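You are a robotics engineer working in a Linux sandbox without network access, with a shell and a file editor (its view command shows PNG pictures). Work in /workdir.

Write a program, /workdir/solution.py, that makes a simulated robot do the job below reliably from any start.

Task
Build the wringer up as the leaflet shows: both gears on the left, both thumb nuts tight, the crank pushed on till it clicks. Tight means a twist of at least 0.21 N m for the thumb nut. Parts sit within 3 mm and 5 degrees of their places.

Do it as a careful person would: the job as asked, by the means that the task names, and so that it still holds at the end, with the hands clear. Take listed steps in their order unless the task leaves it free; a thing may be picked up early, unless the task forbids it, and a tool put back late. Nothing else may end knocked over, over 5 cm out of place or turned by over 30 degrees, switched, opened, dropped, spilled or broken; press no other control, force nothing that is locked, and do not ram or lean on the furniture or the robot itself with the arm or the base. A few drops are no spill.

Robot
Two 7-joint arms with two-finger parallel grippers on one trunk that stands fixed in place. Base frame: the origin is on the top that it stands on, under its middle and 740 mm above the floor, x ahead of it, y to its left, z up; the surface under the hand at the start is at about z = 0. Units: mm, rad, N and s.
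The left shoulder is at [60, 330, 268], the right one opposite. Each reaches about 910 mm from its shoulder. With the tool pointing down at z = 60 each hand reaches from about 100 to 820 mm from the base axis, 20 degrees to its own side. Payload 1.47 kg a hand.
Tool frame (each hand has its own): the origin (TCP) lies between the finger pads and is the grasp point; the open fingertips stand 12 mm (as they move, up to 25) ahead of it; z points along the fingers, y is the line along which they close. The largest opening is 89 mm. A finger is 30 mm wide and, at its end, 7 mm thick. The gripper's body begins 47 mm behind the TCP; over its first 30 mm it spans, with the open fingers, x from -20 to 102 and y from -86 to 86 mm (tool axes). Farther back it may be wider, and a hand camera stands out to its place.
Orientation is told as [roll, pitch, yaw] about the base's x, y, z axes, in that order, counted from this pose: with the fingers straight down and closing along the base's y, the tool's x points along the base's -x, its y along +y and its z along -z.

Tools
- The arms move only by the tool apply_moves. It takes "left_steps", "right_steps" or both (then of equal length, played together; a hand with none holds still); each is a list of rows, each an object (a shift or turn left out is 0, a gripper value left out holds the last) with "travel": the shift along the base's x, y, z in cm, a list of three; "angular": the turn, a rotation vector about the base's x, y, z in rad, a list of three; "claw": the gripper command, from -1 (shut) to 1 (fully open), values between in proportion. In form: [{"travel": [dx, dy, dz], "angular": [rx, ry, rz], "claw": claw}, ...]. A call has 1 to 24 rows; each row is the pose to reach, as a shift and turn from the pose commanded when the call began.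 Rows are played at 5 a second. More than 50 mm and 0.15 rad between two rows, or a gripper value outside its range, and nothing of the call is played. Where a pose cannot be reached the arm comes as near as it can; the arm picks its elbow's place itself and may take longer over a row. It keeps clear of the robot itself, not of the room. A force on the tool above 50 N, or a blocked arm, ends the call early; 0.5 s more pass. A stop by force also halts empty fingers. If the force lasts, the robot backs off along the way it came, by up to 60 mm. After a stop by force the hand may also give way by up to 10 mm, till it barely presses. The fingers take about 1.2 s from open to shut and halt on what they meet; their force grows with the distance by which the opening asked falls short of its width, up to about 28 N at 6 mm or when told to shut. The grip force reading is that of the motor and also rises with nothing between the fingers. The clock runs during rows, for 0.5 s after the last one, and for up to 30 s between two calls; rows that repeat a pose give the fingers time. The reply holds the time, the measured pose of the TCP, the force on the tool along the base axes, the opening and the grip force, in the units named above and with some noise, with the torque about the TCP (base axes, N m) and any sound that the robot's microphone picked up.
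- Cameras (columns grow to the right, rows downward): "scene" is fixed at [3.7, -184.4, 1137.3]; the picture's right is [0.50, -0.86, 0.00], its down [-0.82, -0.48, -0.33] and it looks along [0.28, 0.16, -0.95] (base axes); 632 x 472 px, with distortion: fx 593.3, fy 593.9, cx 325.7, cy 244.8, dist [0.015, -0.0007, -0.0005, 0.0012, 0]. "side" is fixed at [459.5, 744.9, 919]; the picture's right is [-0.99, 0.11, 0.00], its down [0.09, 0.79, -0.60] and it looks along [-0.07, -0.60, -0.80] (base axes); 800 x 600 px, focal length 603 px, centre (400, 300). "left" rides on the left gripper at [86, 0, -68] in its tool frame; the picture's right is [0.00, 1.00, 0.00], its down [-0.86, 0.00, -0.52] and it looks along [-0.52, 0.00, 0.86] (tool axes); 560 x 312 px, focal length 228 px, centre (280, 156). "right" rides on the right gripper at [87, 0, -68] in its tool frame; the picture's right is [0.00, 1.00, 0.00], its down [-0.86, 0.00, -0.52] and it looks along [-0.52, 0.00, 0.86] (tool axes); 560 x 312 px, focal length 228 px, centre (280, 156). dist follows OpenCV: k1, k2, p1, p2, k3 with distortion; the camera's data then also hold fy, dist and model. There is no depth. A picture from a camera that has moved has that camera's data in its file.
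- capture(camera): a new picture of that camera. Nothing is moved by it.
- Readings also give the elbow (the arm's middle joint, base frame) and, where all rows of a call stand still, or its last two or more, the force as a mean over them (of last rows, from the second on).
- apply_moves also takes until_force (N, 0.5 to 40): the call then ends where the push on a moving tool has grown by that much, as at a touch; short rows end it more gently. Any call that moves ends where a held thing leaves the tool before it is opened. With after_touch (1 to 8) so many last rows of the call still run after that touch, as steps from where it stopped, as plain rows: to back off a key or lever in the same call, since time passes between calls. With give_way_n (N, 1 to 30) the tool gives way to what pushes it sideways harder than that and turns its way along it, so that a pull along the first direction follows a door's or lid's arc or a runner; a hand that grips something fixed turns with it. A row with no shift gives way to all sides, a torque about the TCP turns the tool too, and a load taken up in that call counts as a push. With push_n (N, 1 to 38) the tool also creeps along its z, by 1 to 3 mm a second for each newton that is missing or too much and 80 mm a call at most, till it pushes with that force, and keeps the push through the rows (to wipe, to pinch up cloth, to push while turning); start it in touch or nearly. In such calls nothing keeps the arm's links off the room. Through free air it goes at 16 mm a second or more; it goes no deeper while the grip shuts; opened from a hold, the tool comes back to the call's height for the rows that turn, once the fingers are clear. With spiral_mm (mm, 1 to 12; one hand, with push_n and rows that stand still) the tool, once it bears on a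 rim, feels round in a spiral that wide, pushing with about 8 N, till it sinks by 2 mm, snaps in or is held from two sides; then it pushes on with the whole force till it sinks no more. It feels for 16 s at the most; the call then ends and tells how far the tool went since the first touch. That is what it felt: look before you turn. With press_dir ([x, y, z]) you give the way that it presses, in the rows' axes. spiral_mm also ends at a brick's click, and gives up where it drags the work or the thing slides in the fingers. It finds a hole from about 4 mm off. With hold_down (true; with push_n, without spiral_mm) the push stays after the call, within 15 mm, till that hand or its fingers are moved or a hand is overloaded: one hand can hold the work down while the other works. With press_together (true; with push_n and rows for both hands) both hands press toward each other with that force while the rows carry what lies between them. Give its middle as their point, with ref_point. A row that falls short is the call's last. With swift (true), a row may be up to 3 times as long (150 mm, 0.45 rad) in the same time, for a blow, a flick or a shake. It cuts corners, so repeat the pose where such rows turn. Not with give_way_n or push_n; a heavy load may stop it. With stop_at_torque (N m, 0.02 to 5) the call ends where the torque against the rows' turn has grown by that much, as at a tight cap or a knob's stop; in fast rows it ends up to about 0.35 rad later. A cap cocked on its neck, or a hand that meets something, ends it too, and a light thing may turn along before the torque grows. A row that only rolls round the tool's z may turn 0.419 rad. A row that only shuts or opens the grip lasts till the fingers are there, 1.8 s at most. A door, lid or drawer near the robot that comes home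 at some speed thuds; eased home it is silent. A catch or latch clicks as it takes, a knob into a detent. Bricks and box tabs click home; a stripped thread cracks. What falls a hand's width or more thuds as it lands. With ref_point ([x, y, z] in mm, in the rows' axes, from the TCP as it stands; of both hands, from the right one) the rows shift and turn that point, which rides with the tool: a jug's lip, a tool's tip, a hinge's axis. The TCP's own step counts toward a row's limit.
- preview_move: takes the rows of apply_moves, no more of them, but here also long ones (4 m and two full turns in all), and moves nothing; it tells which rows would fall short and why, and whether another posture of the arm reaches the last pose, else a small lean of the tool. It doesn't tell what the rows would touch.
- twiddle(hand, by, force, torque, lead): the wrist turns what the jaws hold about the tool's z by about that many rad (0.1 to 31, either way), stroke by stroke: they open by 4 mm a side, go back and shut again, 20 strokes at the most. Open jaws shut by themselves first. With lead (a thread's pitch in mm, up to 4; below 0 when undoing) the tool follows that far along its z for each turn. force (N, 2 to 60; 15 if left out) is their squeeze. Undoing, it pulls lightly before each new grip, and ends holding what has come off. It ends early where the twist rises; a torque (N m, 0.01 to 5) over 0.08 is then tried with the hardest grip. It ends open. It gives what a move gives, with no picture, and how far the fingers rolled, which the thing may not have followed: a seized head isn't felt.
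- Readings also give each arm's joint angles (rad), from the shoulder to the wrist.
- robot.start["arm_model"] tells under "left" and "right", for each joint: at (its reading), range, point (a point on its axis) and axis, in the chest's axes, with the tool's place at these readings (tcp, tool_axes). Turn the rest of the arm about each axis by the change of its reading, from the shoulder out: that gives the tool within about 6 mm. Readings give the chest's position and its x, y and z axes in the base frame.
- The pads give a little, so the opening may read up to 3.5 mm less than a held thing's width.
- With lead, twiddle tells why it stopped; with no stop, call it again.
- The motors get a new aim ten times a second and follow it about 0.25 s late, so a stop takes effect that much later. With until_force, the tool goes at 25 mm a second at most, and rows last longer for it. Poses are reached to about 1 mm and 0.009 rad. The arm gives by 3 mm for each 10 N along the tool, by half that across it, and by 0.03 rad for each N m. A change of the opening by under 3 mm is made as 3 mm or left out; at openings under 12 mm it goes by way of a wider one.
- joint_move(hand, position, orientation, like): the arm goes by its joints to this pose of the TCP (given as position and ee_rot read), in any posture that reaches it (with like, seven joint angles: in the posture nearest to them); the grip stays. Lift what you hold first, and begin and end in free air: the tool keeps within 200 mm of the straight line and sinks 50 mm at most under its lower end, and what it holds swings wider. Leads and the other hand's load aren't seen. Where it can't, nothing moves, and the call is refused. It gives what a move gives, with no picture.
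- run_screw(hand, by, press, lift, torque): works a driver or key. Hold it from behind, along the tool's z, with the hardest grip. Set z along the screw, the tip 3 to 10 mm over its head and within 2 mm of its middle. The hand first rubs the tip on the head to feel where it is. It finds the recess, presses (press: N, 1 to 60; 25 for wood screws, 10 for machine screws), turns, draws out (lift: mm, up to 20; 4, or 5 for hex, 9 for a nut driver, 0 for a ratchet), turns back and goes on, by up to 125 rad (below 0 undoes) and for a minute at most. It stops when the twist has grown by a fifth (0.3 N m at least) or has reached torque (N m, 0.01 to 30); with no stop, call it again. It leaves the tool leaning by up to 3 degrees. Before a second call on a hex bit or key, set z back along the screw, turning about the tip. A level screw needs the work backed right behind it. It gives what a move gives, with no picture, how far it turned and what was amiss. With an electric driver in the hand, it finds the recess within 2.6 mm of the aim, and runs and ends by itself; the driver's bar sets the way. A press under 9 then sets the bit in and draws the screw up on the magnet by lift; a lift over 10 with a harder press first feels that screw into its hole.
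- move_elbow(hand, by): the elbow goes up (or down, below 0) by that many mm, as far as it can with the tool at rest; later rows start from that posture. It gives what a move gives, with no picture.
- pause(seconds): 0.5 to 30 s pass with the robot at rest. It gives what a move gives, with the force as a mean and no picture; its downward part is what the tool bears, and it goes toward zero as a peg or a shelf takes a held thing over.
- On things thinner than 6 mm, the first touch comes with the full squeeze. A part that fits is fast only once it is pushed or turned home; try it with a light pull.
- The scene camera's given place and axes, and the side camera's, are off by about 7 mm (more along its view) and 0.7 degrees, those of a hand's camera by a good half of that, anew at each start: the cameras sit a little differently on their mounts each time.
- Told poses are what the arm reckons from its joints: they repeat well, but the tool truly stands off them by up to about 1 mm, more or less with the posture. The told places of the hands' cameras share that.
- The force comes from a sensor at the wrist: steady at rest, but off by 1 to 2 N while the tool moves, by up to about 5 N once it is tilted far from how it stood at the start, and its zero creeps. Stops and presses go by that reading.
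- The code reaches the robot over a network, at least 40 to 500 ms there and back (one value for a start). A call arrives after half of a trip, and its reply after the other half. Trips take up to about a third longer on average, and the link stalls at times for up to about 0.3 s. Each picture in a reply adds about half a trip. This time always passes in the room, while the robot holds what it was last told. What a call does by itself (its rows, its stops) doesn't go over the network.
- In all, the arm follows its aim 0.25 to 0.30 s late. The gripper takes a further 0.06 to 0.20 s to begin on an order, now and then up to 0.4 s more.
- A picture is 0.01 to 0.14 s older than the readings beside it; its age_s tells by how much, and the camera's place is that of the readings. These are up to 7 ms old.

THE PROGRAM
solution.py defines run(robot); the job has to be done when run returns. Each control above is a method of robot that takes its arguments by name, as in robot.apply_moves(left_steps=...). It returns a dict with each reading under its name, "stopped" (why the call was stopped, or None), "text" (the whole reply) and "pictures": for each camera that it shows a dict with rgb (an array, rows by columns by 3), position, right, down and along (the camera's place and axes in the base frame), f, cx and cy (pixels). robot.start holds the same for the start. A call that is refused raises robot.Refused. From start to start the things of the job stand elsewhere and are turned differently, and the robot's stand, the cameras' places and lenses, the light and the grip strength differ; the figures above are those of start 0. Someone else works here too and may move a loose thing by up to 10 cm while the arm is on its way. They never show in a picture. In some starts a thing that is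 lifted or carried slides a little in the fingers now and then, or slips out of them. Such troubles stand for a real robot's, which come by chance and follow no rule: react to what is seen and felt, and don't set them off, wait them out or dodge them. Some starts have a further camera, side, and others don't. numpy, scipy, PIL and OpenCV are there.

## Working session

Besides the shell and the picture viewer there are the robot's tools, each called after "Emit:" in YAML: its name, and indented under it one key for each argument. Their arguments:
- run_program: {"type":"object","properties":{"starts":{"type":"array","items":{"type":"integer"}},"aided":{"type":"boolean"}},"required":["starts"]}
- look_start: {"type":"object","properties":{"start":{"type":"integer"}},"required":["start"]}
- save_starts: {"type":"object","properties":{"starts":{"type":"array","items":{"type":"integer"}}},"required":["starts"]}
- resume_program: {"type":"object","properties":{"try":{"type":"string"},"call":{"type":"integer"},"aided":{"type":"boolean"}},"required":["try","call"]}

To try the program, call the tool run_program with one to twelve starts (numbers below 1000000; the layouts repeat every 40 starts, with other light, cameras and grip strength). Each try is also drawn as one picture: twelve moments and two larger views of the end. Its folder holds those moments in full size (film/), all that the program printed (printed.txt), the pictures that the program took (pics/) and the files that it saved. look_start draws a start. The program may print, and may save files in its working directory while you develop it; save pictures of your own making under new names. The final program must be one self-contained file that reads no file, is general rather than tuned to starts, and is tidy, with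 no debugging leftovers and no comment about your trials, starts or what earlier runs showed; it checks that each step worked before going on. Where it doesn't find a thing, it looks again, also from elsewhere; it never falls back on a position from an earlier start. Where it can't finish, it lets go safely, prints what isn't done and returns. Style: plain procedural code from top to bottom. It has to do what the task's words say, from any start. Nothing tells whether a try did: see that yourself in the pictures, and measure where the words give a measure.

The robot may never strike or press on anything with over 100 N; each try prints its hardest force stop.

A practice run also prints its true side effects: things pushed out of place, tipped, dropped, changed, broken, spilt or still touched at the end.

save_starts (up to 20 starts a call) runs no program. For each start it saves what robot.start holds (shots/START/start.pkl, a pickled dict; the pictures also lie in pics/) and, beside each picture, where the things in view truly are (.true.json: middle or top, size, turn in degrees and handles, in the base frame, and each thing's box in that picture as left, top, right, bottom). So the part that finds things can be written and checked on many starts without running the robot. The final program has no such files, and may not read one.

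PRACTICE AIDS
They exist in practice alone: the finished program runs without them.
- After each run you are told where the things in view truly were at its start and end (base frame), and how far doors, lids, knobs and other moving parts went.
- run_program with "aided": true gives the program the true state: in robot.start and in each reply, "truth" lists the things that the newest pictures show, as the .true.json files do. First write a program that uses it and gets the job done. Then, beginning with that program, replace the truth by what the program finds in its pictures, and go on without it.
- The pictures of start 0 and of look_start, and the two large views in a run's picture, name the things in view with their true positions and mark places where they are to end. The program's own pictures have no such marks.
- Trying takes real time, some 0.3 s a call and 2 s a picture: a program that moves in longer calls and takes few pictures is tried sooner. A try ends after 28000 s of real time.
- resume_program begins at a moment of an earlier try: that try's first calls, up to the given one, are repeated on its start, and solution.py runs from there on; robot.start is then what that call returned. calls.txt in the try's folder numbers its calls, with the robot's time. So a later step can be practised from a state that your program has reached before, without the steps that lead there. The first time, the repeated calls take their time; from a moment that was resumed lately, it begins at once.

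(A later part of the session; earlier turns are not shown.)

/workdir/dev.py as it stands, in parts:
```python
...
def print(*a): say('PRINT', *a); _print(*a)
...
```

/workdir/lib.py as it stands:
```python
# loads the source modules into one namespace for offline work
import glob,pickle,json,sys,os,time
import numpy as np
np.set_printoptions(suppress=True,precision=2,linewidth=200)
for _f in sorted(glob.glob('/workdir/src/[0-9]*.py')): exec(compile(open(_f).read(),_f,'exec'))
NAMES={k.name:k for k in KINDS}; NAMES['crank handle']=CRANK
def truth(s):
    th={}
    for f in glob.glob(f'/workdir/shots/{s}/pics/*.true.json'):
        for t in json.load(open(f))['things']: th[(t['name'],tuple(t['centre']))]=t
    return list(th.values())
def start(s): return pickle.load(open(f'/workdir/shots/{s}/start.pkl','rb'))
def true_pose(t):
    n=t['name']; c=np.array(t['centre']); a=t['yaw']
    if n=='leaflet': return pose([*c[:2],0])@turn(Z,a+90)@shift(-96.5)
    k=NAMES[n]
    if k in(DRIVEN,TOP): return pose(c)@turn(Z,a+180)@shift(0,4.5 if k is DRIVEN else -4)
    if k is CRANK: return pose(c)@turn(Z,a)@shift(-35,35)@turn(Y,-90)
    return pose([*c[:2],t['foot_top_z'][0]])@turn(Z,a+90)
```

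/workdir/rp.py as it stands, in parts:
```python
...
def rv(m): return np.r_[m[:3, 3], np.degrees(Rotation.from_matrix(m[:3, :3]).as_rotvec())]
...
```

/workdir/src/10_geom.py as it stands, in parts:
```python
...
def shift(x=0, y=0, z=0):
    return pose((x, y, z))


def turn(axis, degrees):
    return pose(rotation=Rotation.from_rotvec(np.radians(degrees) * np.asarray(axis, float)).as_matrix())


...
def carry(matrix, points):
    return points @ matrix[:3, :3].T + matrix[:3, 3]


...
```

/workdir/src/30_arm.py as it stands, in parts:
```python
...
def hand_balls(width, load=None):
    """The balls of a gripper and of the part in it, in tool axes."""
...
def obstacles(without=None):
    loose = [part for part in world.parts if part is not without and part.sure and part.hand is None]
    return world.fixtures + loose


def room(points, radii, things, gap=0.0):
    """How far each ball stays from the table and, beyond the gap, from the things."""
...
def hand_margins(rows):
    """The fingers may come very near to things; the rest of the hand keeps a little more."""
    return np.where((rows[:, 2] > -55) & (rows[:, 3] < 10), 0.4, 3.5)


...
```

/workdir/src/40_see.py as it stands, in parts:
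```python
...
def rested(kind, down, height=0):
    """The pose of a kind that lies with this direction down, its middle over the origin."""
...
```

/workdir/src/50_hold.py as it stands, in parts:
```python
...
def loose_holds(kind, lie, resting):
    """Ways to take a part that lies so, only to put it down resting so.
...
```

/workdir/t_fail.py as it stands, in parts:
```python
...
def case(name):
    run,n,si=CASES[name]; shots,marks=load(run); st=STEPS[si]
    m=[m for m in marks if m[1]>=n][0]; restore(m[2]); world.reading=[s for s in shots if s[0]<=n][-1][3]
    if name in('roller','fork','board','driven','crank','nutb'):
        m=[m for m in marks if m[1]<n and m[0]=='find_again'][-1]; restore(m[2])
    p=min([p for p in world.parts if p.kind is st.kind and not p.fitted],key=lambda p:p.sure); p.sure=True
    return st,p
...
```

```bash
cd /workdir && cat > x1.py <<'E'
from t_fail import *
for name in ('spring','nut'):
    st,p=case(name); k=p.kind; ready=rested(k,k.ready)
    for lie in (p.pose,shift(174,-144)@rested(k,X),shift(174,-144)@turn(Z,180)@rested(k,X)):
        print(name,rv(lie))
        for h in loose_holds(k,lie,ready):
            t=lie@h.pose; rows=hand_balls(h.width+8)
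            print('  ',h.width,h.lift,round(h.price,1),'lean',np.degrees(np.arccos(-t[2,2])).round(),'camup',t[2,0].round(2),[round(float(room(carry(t,rows[:,:3]),rows[:,3]+hand_margins(rows),th).min()),1) for th in ([],obstacles(p))])
E
python3 x1.py
```

```text
spring [ 162.97 -144.12    7.85    0.14   90.09   -0.14]
   16.5 11 5.5 lean 65.0 camup 0.91 [2.9, -49.9]
   16.5 7 5.0 lean 42.0 camup -0.67 [3.2, -27.0]
   16.5 7 5.0 lean 52.0 camup 0.79 [3.2, -38.9]
   16.5 5 4.0 lean 62.0 camup 0.88 [3.0, -50.4]
spring [ 165.  -144.     7.9    0.    90.     0. ]
   16.5 11 5.5 lean 65.0 camup 0.91 [2.9, -48.5]
   16.5 7 5.0 lean 42.0 camup -0.67 [3.2, -25.5]
   16.5 7 5.0 lean 52.0 camup 0.79 [3.2, -39.3]
   16.5 5 4.0 lean 62.0 camup 0.88 [3.0, -48.4]
spring [ 183.   -144.      7.9  -127.28    0.    127.28]
   16.5 11 5.5 lean 65.0 camup 0.91 [2.9, 2.9]
   16.5 7 5.0 lean 42.0 camup -0.67 [3.2, 3.2]
   16.5 7 5.0 lean 52.0 camup 0.79 [3.2, 3.2]
   16.5 5 4.0 lean 62.0 camup 0.88 [3.0, 3.0]
nut [ 349.52 -291.14   13.74  -68.13   69.86   68.29]
   27 5 4.0 lean 27.0 camup -0.45 [5.1, -19.4]
   27 9 6.0 lean 42.0 camup -0.67 [5.3, -25.3]
   27 9 6.0 lean 52.0 camup 0.79 [5.2, -36.8]
   27 7 5.0 lean 62.0 camup 0.88 [4.9, -22.5]
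nut [ 167.5 -144.    13.7    0.    90.     0. ]
   27 5 4.0 lean 27.0 camup -0.45 [5.0, -22.3]
   27 9 6.0 lean 42.0 camup -0.67 [5.2, -26.3]
   27 9 6.0 lean 52.0 camup 0.79 [5.1, -37.7]
   27 7 5.0 lean 62.0 camup 0.88 [4.8, -48.5]
nut [ 180.5  -144.     13.7  -127.28    0.    127.28]
   27 5 4.0 lean 27.0 camup -0.45 [5.0, 5.0]
   27 9 6.0 lean 42.0 camup -0.67 [5.2, 5.2]
   27 9 6.0 lean 52.0 camup 0.79 [5.1, 5.1]
   27 7 5.0 lean 62.0 camup 0.88 [4.8, 4.8]
```

```bash
cd /workdir && grep -h "inspect.*tilt 1[678]" runs/01*/log.txt | head; python3 - <<'E'
import re,glob
for f in sorted(glob.glob('runs/018*/log.txt')):
    for l in open(f):
        if '=====' in l: break
        if 'identify' in l and 'crank' in l: print(f[9:16],l.strip()[:110])
E
```

```text
[584 1451] inspect [-0.2  0.5 -0.4] [-0.6 -1.5 -0. ] sup 0.85 ERR [-0.4  0.3 -2.4] yaw -72.0 tilt 180 cpu 0.4
start41 [93 172] identify 1 views at [630.  390.7]: crank 0.71 [624.6 365.8  11.9] up [ 1. -0. -0.] cpu 0.3
start41 [96 178] identify 2 views at [630.  390.7]: crank 0.74 [624.4 365.8  11.9] up [ 1. -0.  0.] cpu 0.8
start41 [99 183] identify 3 views at [630.  390.7]: crank 0.77 [624.4 365.9  11.8] up [ 1. -0.  0.] cpu 1.3
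start42 [93 192] identify 1 views at [650.  384.7]: crank 0.69 [646.6 361.4  11.9] up [ 1. -0. -0.] cpu 0.3
start42 [97 198] identify 2 views at [650.  384.7]: crank 0.73 [647.1 361.3  11.8] up [1. 0. 0.] cpu 0.8
start42 [101 206] identify 3 views at [650.  384.7]: crank 0.71 [647.2 361.3  11.7] up [ 1.  0. -0.] cpu 1.5
start44 [96 192] identify 1 views at [577.5 161.4]: crank 0.75 [574.  137.1  12. ] up [ 1.  0. -0.] cpu 0.3
start44 [99 200] identify 2 views at [577.5 161.4]: crank 0.73 [574.  136.6  11.9] up [1. 0. 0.] cpu 0.7
start44 [102 206] identify 3 views at [577.5 161.4]: crank 0.74 [573.9 136.6  11.9] up [ 1. -0.  0.] cpu 1.7
start47 [98 213] identify 1 views at [587.5 345.1]: crank 0.72 [587.3 344.1  35. ] up [ 0. -1. -0.] cpu 0.3
start47 [101 219] identify 2 views at [587.5 345.1]: crank 0.75 [592.5 321.7  11.9] up [1. 0. 0.] cpu 0.9
start48 [99 197] identify 1 views at [575.  144.7]: crank 0.83 [588.8 125.3  12. ] up [ 1.  0. -0.] cpu 0.3
start48 [104 208] identify 2 views at [575.  144.7]: crank 0.75 [588.5 126.   12. ] up [ 1.  0. -0.] cpu 0.8
start49 [92 213] identify 1 views at [590.  427.5]: crank 0.64 [584.4 404.5  11.9] up [ 1.  0. -0.] cpu 0.3
start49 [96 221] identify 2 views at [590.  427.5]: crank 0.65 [584.5 404.1  11.9] up [ 1. -0.  0.] cpu 0.8
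start49 [99 227] identify 3 views at [590.  427.5]: crank 0.71 [584.4 404.4  11.9] up [ 1. -0.  0.] cpu 1.5
```

```bash
cd /workdir; ls; wc -l src/*; cat build.sh; cat src/00_head.py src/10_geom.py src/20_parts.py
```

```text
__pycache__
armfit.py
build.sh
c1.py
cal.pkl
carve.py
carve2.py
colstat.py
dev.py
drop.py
e.py
ed.py
exp.py
frameP.pkl
fv.py
grid.py
hist.py
kin0.py
leaf.py
lg.sh
lib.py
log.txt
maps.py
meas.py
mframe.py
mparts.py
o1.txt
o2.txt
pics
rp.py
runs
shots
show.py
solution.py
src
start0
stats.py
t_bound.py
t_cal.py
t_cal2.py
t_close.py
t_cr2.py
t_crank.py
t_crop.py
t_det.py
t_drop.py
t_fail.py
t_map.py
t_meas.py
t_ortho.py
t_plan.py
t_plan0.py
t_route.py
t_view.py
t_x.py
tri.py
v
vox.pkl
x1.py
x2.py
x3.py
x4.py
x5.py
x6.py
x_arm.py
xlib.py
   40 src/00_head.py
  198 src/10_geom.py
  157 src/20_parts.py
  289 src/30_arm.py
  144 src/35_move.py
  320 src/40_see.py
  214 src/45_map.py
  234 src/50_hold.py
  271 src/60_fit.py
   51 src/70_run.py
 1918 total
#!/bin/bash
# usage: build.sh [extra files...]  -> solution.py
cd /workdir; cat src/[0-9]*.py "$@" > solution.py; python3 -m py_compile solution.py && wc -l solution.py
"""Builds the bench wringer in the order of its leaflet.

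The hand cameras find the frame and the parts and fit solid models to their edges. One hand carries
each part to just above its place, both cameras measure it there against the frame, and it goes in
under a force guard. Lengths are in mm, poses are 4 x 4 matrices in the base frame.
"""
import contextlib
import functools
import itertools
from types import SimpleNamespace as Record

import cv2
import numpy as np
from scipy.ndimage import map_coordinates
from scipy.sparse.csgraph import shortest_path
from scipy.spatial.transform import Rotation

HANDS = ("left", "right")
OTHER = {"left": "right", "right": "left"}
X, Y, Z = np.eye(3)
FINGERS_DOWN = np.diag([-1.0, 1.0, -1.0])
WIDE_OPEN = 89.0
EDGE_STEP = 1.2
MAP_CELL = 2.5
WORK_SPAN = 570
BOTH = (1, -1)
PAIRS = list(itertools.product(BOTH, BOTH))
HOLE, STEEL, DARK, GREEN, BRASS, BLUE, RED, ORANGE, TAN, CREAM, WHITE = range(11)

world = Record()


class Setback(Exception):
    """A move or a step did not work out."""


class Refusal(Setback):
    """The robot declined a call, and nothing moved."""


# ---------------------------------------------------------------- poses and solids

def pose(position=(0, 0, 0), rotation=np.eye(3)):
    matrix = np.eye(4)
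    matrix[:3, :3], matrix[:3, 3] = rotation, position
    return matrix


def shift(x=0, y=0, z=0):
    return pose((x, y, z))


def turn(axis, degrees):
    return pose(rotation=Rotation.from_rotvec(np.radians(degrees) * np.asarray(axis, float)).as_matrix())


def unit(vectors):
    vectors = np.asarray(vectors, float)
    return vectors / np.maximum(np.linalg.norm(vectors, axis=-1, keepdims=True), 1e-9)


def invert(matrix):
    return pose(-matrix[:3, 3] @ matrix[:3, :3], matrix[:3, :3].T)


def carry(matrix, points):
    return points @ matrix[:3, :3].T + matrix[:3, 3]


def nudge(matrix, change):
    """The pose after a shift and a turn in its own axes."""
    return matrix @ pose(change[:3], Rotation.from_rotvec(change[3:]).as_matrix())


def difference(start, end):
    """The shift and the rotation vector, in base axes, from one pose to another."""
    return end[:3, 3] - start[:3, 3], Rotation.from_matrix(end[:3, :3] @ start[:3, :3].T).as_rotvec()


def apart(first, second):
    return float(np.linalg.norm(first[:3, 3] - second[:3, 3]))


def blend(start, end, share):
    travel, spin = difference(start, end)
    return pose(start[:3, 3] + share * travel, Rotation.from_rotvec(share * spin).as_matrix() @ start[:3, :3])


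def squared_up(columns):
    left, _, right = np.linalg.svd(np.column_stack(columns))
    return left @ right


def box(x0, x1, y0, y1, z0, z1, tint):
    low, high = np.array([x0, y0, z0], float), np.array([x1, y1, z1], float)
    return [*(low + high) / 2, *np.abs(high - low) / 2, -1, tint]


def rod(axis, a, b, radius, start, end, tint):
    """A cylinder along axis 0, 1 or 2; a and b are its other two coordinates."""
    return [*np.insert([float(a), b], axis, (start + end) / 2),
            *np.insert([float(radius), radius], axis, abs(end - start) / 2), axis, tint]


def solid(pieces):
    rows = np.array(pieces, float)
    centre, half, axis = rows[:, :3], rows[:, 3:6], rows[:, 6].astype(int)
    return Record(centre=centre, half=half, axis=axis, tint=rows[:, 7].astype(int),
                  round=(axis[:, None] >= 0) & (axis[:, None] != np.arange(3)),
                  low=(centre - half).min(0), high=(centre + half).max(0), balls=None, creases=None, hulls=None)


def distance(shape, points):
    """Signed distance of points from a solid, in the solid's own axes."""
    offset = np.abs(points[:, None] - shape.centre)
    radial = np.sqrt((offset ** 2 * shape.round).sum(2, keepdims=True))
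    over = np.where(shape.round, radial, offset) - shape.half
    outside = (np.maximum(over, 0) ** 2 * np.where(shape.round, 0.5, 1)).sum(2)
    return (np.sqrt(outside) + np.minimum(over.max(2), 0)).min(1)


def crossing(start, ray):
    """Where rays enter and leave the cube of half side one."""
    near, far = (-1 - start) / ray, (1 - start) / ray
    return np.maximum(np.minimum(near, far).max(-1), 0), np.minimum(np.maximum(near, far).min(-1), 1)


def blocked(shape, eye, points, grow=-0.2):
    """Which points the solid hides from the eye."""
    ray, size = eye - points + 1e-9, (shape.high - shape.low) / 2 + grow
    hit = np.less(*crossing((points - (shape.high + shape.low) / 2) / size, ray / size))
    half = np.maximum(shape.half + grow, 0.01)
    start, ray = (points[hit, None] - shape.centre) / half, ray[hit, None] / half
    enter, leave = crossing(start, ray)
    a, b = (ray * ray * shape.round).sum(2) + 1e-12, (ray * start * shape.round).sum(2)
    gap = b * b - a * ((start * start * shape.round).sum(2) - 1)
    root = np.sqrt(np.maximum(gap, 0))
    hit[hit] = ((gap > 0) & (np.maximum(enter, (-b - root) / a) < np.minimum(leave, (-b + root) / a))).any(1)
    return hit


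def balls(shape):
    """Rows of x, y, z and radius that fill a solid."""
    if shape.balls is None:
        rows = []
        for centre, half, curved, tint in zip(shape.centre, shape.half, shape.round, shape.tint):
            radius = half.min()
            if tint != HOLE:
                counts = np.ceil(2 * (half - radius) / max(1.4 * radius, 7)).astype(int) + 1
                grid = np.array(list(itertools.product(
                    *(np.linspace(radius - h, h - radius, n) for h, n in zip(half, counts)))))
                reach = np.linalg.norm(grid * curved, axis=1, keepdims=True)
                grid = np.where(curved, grid * np.minimum(1, (half - radius) / np.maximum(reach, 1e-6)), grid)
                rows += [[*(centre + point), radius] for point in grid]
        shape.balls = np.array(rows)
    return shape.balls


def coarse(rows, cell=28):
    """Fewer and larger balls that enclose these."""
    cells = np.unique(np.round(rows[:, :3] / cell), axis=0, return_inverse=True)[1].ravel()
    merged = []
    for group in (rows[cells == index] for index in range(cells.max() + 1)):
        centre = np.average(group[:, :3], 0, group[:, 3] ** 3)
        merged.append([*centre, (np.linalg.norm(group[:, :3] - centre, axis=1) + group[:, 3]).max()])
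    return np.array(merged)


def hulls(shape):
    """For each piece, 24 points that span it."""
    if shape.hulls is None:
        ring = np.radians(np.arange(24) // 2 * 30)
        drum = np.column_stack([np.tile(BOTH, 12), np.cos(ring), np.sin(ring)])
        cube = np.array(list(itertools.product(BOTH, repeat=3)) * 3)
        shape.hulls = np.array([centre + half * (cube if axis < 0 else np.roll(drum, axis, 1))
                                for centre, half, axis in zip(shape.centre, shape.half, shape.axis)])
    return shape.hulls


def spaced(half):
    count = max(int(2 * half / EDGE_STEP), 1)
    return ((np.arange(count) + 0.5) / count * 2 - 1)[:, None] * half


def edge_rows(points, along, outward, tint):
    return np.column_stack([points, *np.broadcast_arrays(along, outward, points)[:2], np.full(len(points), tint)])


def creases(shape):
    """Rows of point, direction, outward direction and tint along the solid's sharp edges."""
    if shape.creases is None:
        rows = []
        for centre, half, axis, tint in zip(shape.centre, shape.half, shape.axis, shape.tint):
            lines = []
            for index in range(3):
                along, first, second = np.roll(np.eye(3), -index, 0)
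                if axis < 0:
                    lines += [(centre + spaced(half[index]) * along + (a * first + b * second) * half,
                               along, a * first, b * second) for a, b in PAIRS]
                elif axis == index:
                    angles = spaced(np.pi * (half @ first)) / (half @ first)
                    radial = np.cos(angles) * first + np.sin(angles) * second
                    lines += [(centre + (radial + end * along) * half, np.cross(along, radial), radial, end * along)
                              for end in BOTH]
            for points, along, first, second in lines:
                sharp = sum(distance(shape, points + 0.08 * (a * first + b * second)) < 0 for a, b in PAIRS) == 1
                outward, shade = (-first, shape.tint[0]) if tint == HOLE else (unit(first + second), tint)
                rows.append(edge_rows(points, along, outward, shade)[sharp])
        shape.creases = np.vstack(rows)
    return shape.creases


def limbs(shape, eye):
    """The same rows along the lines where round pieces turn away from the eye."""
    rows = [np.zeros((0, 10))]
    for centre, half, axis, tint in zip(shape.centre, shape.half, shape.axis, shape.tint):
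        along, first, second = np.roll(np.eye(3), -axis, 0)
        a, b = (eye - centre) @ first, (eye - centre) @ second
        if axis >= 0 and tint != HOLE and np.hypot(a, b) > 1.05 * (half @ first):
            for angle in np.arctan2(b, a) + np.array(BOTH) * np.arccos((half @ first) / np.hypot(a, b)):
                radial = np.cos(angle) * first + np.sin(angle) * second
                rows.append(edge_rows(centre + spaced(half[axis]) * along + radial * half, along, radial, tint))
    return np.vstack(rows)


def corners(shape):
    return np.array(list(itertools.product(*zip(shape.low, shape.high))))


def farthest(shape, first, second):
    """How far a solid's corners move at the most from one pose to another."""
    return np.linalg.norm(carry(first - second, corners(shape)), axis=1).max()


def middle(thing):
    return carry(thing.pose, (thing.shape.low + thing.shape.high) / 2)


# ---------------------------------------------------------------- the things of the job

HALF_TURNS = [turn(Z, 0), turn(Z, 180)]
ROLLS = [turn(Y, angle) for angle in (0, 12, -12, 22, -22)]
ALL_TURNS = [turn(Z, angle) for angle in range(0, 360, 30)]


def fingertip(width):
    """How far the fingertips stand ahead of the TCP at this opening."""
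    return np.sqrt(55 ** 2 - (width / 2 - 9) ** 2) - 30


@functools.cache
def gripper(width, camera=True):
    tip, pad = fingertip(width), width / 2
    swing = np.arcsin((pad - 9) / 55) + 0.42
    pieces = []
    for side in BOTH:
        root, joint = np.array([pad + 11, tip - 45]), np.array([pad + 26, tip - 61])
        knuckle = np.array([35 + 51 * np.sin(swing), -91 + 51 * np.cos(swing)])
        pieces += [box(-15.5, 15.5, side * pad, side * (pad + 7.5), tip - 39, tip, DARK),
                   box(-8.5, 8.5, side * (pad + 4), side * (pad + 13.5), tip - 45, tip - 10, DARK),
                   rod(0, side * root[0], root[1], 6.5, -13, 13, DARK)]
        pieces += [rod(0, side * y, z, 8, -8, 8, DARK)
                   for y, z in ((root + joint) / 2, joint, (joint + knuckle) / 2, knuckle)]
    pieces += [box(-21, 21, -52, 52, -59, -47, WHITE), box(-27, 27, -54, 54, -107, -53, WHITE),
               box(-38, 38, -50, 50, -165, -89, WHITE), box(-62, -32, -20, 20, -125, -83, DARK)]
    if camera:
        pieces += [box(72, 108, -16, 16, -100, -63, DARK), box(36, 80, -10, 10, -132, -95, DARK)]
    return solid(pieces)


def grasp(tips, closing, approach, width):
    """A way to hold a part: the tool's pose in the part's axes, with the fingertips' middle at tips."""
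    closing, approach = unit(closing), unit(approach)
    axes = np.column_stack([np.cross(closing, approach), closing, approach])
    return Record(pose=pose(np.asarray(tips) - approach * fingertip(width), axes), width=width)


def from_above(height, width, raised):
    """Grasps across y with the fingertips at a height: upright, and leaning with the tips raised by so much."""
    return [grasp((0, 0, height + raised * abs(side)), Y, 0.36 * side * X - Z, width) for side in (0, *BOTH)]


def along_y(x, z, width, *offsets):
    """Pinches across x, in the middle of a long part and so far to either side of it."""
    return [((x, y, z), X, width) for y in (0, *offsets, *(-offset for offset in offsets))]


def channel(height):
    """The four flanges by which a fork or a block rides on the posts."""
    return [box(a * 11, a * 18, b * 8, b * 11.5, 0, height, BRASS) for a, b in PAIRS]


def roller(tint, shaft_end):
    return [rod(1, 0, 0, 18, -95, 95, tint), rod(1, 0, 0, 6, -shaft_end, 125, STEEL),
            rod(1, 0, 0, 18.5, 124, 134, STEEL)]


def kind(name, tint, pieces, grasps=(), count=1, rests=(), twins=HALF_TURNS[:1], turns=360, rack=0,
         pinches=(), ready=-Z):
    """A kind of thing, in the axes that it has in the wringer.

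    grasps are those that can fit it; rests are the directions that can point down when it lies,
    from the usual one on, and ready is the one that it is fitted from; twins are the turns that leave it as it is; turns is
    the range in degrees over which it looks different; rack is the height of its rack; pinches are
    the middle, the direction and the width of each pair of faces that the pads can hold.
    """
    return Record(name=name, tint=tint, shape=solid(pieces), grasps=list(grasps), count=count,
                  rests=[unit(down) for down in rests or [-Z]], twins=twins, turns=turns, rack=rack,
                  pinches=list(pinches), ready=ready)


FRAME = kind("frame", GREEN, [box(-62, 62, -126, 126, 0, 10, GREEN)] + [
    piece for s in BOTH for piece in (
        box(-27, 27, s * 103, s * 117, 9, 76, GREEN), box(-25, 25, s * 91.5, s * 95.5, 9, 15, GREEN),
        box(s * 43.5, s * 47.5, -60, 60, 9, 15, GREEN), rod(2, 20, s * 110, 4, 159, 182, STEEL),
        rod(2, -20, s * 110, 4, 159, 173, STEEL))] + [
    piece for a, s in PAIRS for piece in (
        box(a * 13, a * 27, s * 103, s * 117, 75, 160, GREEN), box(a * 26, a * 76, s * 103, s * 117, 74, 88, GREEN),
        rod(2, a * 58, s * 110, 3, 87, 100, STEEL))])
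LEAFLET = kind("leaflet", WHITE, [box(0, 3, -210, 210, 0, 299, WHITE)], rests=[(0.47, 0, -0.883)])
LEAFLET_STAND = solid([box(z * 0.53 - 5, 195, -212, 212, z, z + 27, WHITE) for z in range(0, 265, 27)])
CRADLE = solid([box(-27, 27, s * 52, s * 68, -30, 0, DARK) for s in BOTH] + [box(-37, 37, -70, 70, -30, -25, DARK)])
RACK = solid([box(-36, 36, s * 58, s * 76, -12, -0.5, DARK) for s in BOTH] + [box(-36, 36, -70, 70, -12, -8, DARK)])

PAN = kind("drip pan", WHITE,
           [box(-41, 41, -89, 89, 0, 2.5, WHITE)] + [box(s * 39, s * 42, -90, 90, 0, 20, WHITE) for s in BOTH]
           + [box(-42, 42, s * 87, s * 90, 0, 20, WHITE) for s in BOTH],
           [grasp((40.5, -12 * s, 7.5), s * X, -Z, 3) for s in BOTH], twins=HALF_TURNS, turns=180,
           pinches=[pinch for s in BOTH for pinch in (*along_y(s * 40.5, 13, 3, 55), ((0, s * 88.5, 13), Y, 3))])
FORK = kind("bearing fork", BRASS,
            [box(-12, 12, -11.5, 11.5, 0, 6, BRASS)] + [box(s * 7, s * 12, -11.5, 11.5, 0, 50, BRASS) for s in BOTH]
            + channel(50), from_above(39.5, 23, 1), count=2, rests=[-Z, X, Y, Z], twins=HALF_TURNS,
            turns=180, pinches=[((0, 0, 25), Y, 23), ((0, 0, 25), X, 36)])
ROLLER_GRASPS = [grasp((0, -10 * s, -8), s * X, -Z, 36) for s in BOTH]
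DRIVEN = kind("driven roller", ORANGE, roller(ORANGE, 143), ROLLER_GRASPS, twins=ROLLS, rack=12,
              pinches=along_y(0, 0, 36, 55))
TOP = kind("top roller", CREAM, roller(CREAM, 126), ROLLER_GRASPS, twins=ROLLS, rack=12,
           pinches=along_y(0, 0, 36, 55))
BLOCK = kind("pressure block", BRASS,
             [box(-12, 12, -11.5, 11.5, 0, 12, BRASS), rod(2, 0, 0, 4, 11, 22, STEEL)] + channel(12),
             from_above(6, 23, 1.5), count=2, rests=[-Z, X, Y, (0, 4, 3), (5, 0, 7)], twins=HALF_TURNS, turns=180,
             pinches=[((0, 0, 7), Y, 23), ((0, 0, 7), X, 36)])
SPRING = kind("pressure spring", BLUE, [rod(2, 0, 0, 7.9, 1.8, 16.2, BLUE), rod(2, 0, 0, 6.2, 0, 18, BLUE)],
              from_above(10.5, 16.5, 0), count=2, rests=[-Z, X], twins=ALL_TURNS, turns=0,
              pinches=[((0, 0, 9), Y, 16.5), ((0, 0, 9), Z, 18)])
BAR = kind("top bar", RED,
           [box(-28, 28, -122, 122, 0, 10, RED)] + [rod(2, a * 20, s * 110, 5, -0.12, 10.12, HOLE) for a, s in PAIRS],
           [grasp((0, 0, 0), s * X, -Z, 56) for s in BOTH], turns=180, rack=12,
           pinches=along_y(0, 5, 56, 50, 95))
NUT = kind("thumb nut", BRASS, [rod(2, 0, 0, 13.7, 0, 13, BRASS), rod(2, 0, 0, 4, -0.12, 13.12, HOLE)],
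           [grasp((0, 0, 3), Y, -Z, 27)], count=2, rests=[-Z, X], twins=ALL_TURNS, turns=0,
           pinches=[((0, 0, 6.5), Y, 27), ((0, 0, 6.5), Z, 13)])
BOARD = kind("feed board", TAN,
             [box(-21, 21, -122, 122, 0, 8, TAN)] + [rod(2, 0, s * 110, 4, -0.12, 8.12, HOLE) for s in BOTH],
             [grasp((0, y, 2 - y / 30), s * X, -y / 150 * Y - Z, 42) for s in BOTH for y in (0, 30)],
             count=2, rests=[-Z, (1, 0, -1.8), (-1, 0, -1.8)], turns=180, rack=12, pinches=along_y(0, 4, 42, 50, 100))
CRANK = kind("crank", RED,
             [rod(1, 0, 0, 12, -20.5, 0, RED), rod(1, 0, 0, 9.3, -23, -19.5, RED),
              box(-7.3, 7.3, -18.8, -5.8, -69, 0, RED), rod(1, 0, -69, 11.5, -19.5, -2, RED),
              rod(1, 0, -69, 9.3, -45, -19, DARK), rod(1, 0, -69, 11.2, -67, -44, DARK),
              rod(1, 0, -69, 7, -69.5, -66, DARK)],
             [grasp((0, -1 - 15.5 * np.sin(lean) - 3, -4 * np.sin(lean)), X, (0, np.cos(lean), -np.sin(lean)), 24)
              for lean in (0.2, 0.35, 0.5)],
             rests=[X, -X, Y], ready=Y, pinches=[((0, -55, -69), Z, 23), ((0, -11, 0), X, 24)])
FAMILIES = [BOARD], [BAR], [DRIVEN], [TOP], [PAN], [CRANK], [FORK, BLOCK, NUT], [SPRING]
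KINDS = sum(FAMILIES, [])


def step(name, kind, seat, clear, entry, way=Z, release=None, push=10, aside=0):
    """A step of the leaflet, in the frame's axes.

    The part is let go at release, which is its seat unless told. It comes there along the way, first
    stopping so many mm off to be clear of the frame, and again just before its entry. Where it could
    settle to either side, it is moved aside along x before it is let go.
    """
    return Record(name=name, kind=kind, seat=seat, release=seat if release is None else release, way=way,
                  stops=(clear, (clear + entry) / 2, entry, entry / 2, 0), push=push, aside=aside)


SIDES = (("left", 110), ("right", -110))
BOARD_LEAN = 24.5
STEPS = [
    step("drip pan", PAN, shift(0, 0, 10), 205, 12),
    *(step(f"{side} bearing fork", FORK, shift(0, y, 76), 135, 90) for side, y in SIDES),
    step("driven roller", DRIVEN, shift(0, 0, 88), 135, 52, aside=-0.7),
    step("top roller", TOP, shift(0, 0, 124), 100, 16, aside=1.2),
    *(step(f"{side} pressure block", BLOCK, shift(0, y, 130), 73, 28, release=shift(0, y, 138), push=0, aside=-2)
      for side, y in SIDES),
    *(step(f"{side} spring", SPRING, shift(-1, y, 142), 70, 22, push=4) for side, y in SIDES),
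    step("top bar", BAR, shift(0, 0, 160), 52, 28),
    *(step(f"{side} thumb nut", NUT, shift(20, y, 170), 32, 6, release=shift(20, y, 182), push=5) for side, y in SIDES),
    *(step(f"{side} feed board", BOARD, shift(s * 58, 0, 88), 65, 10, turn(Y, s * BOARD_LEAN)[:3, 2],
           shift(s * 58, 0, 100) @ turn(Y, s * BOARD_LEAN) @ shift(z=-3), 0)
      for side, s in (("near", -1), ("far", 1))),
    step("crank", CRANK, shift(0, -126.5, 88), 60, 16, -Y, shift(0, -134, 88))]
```

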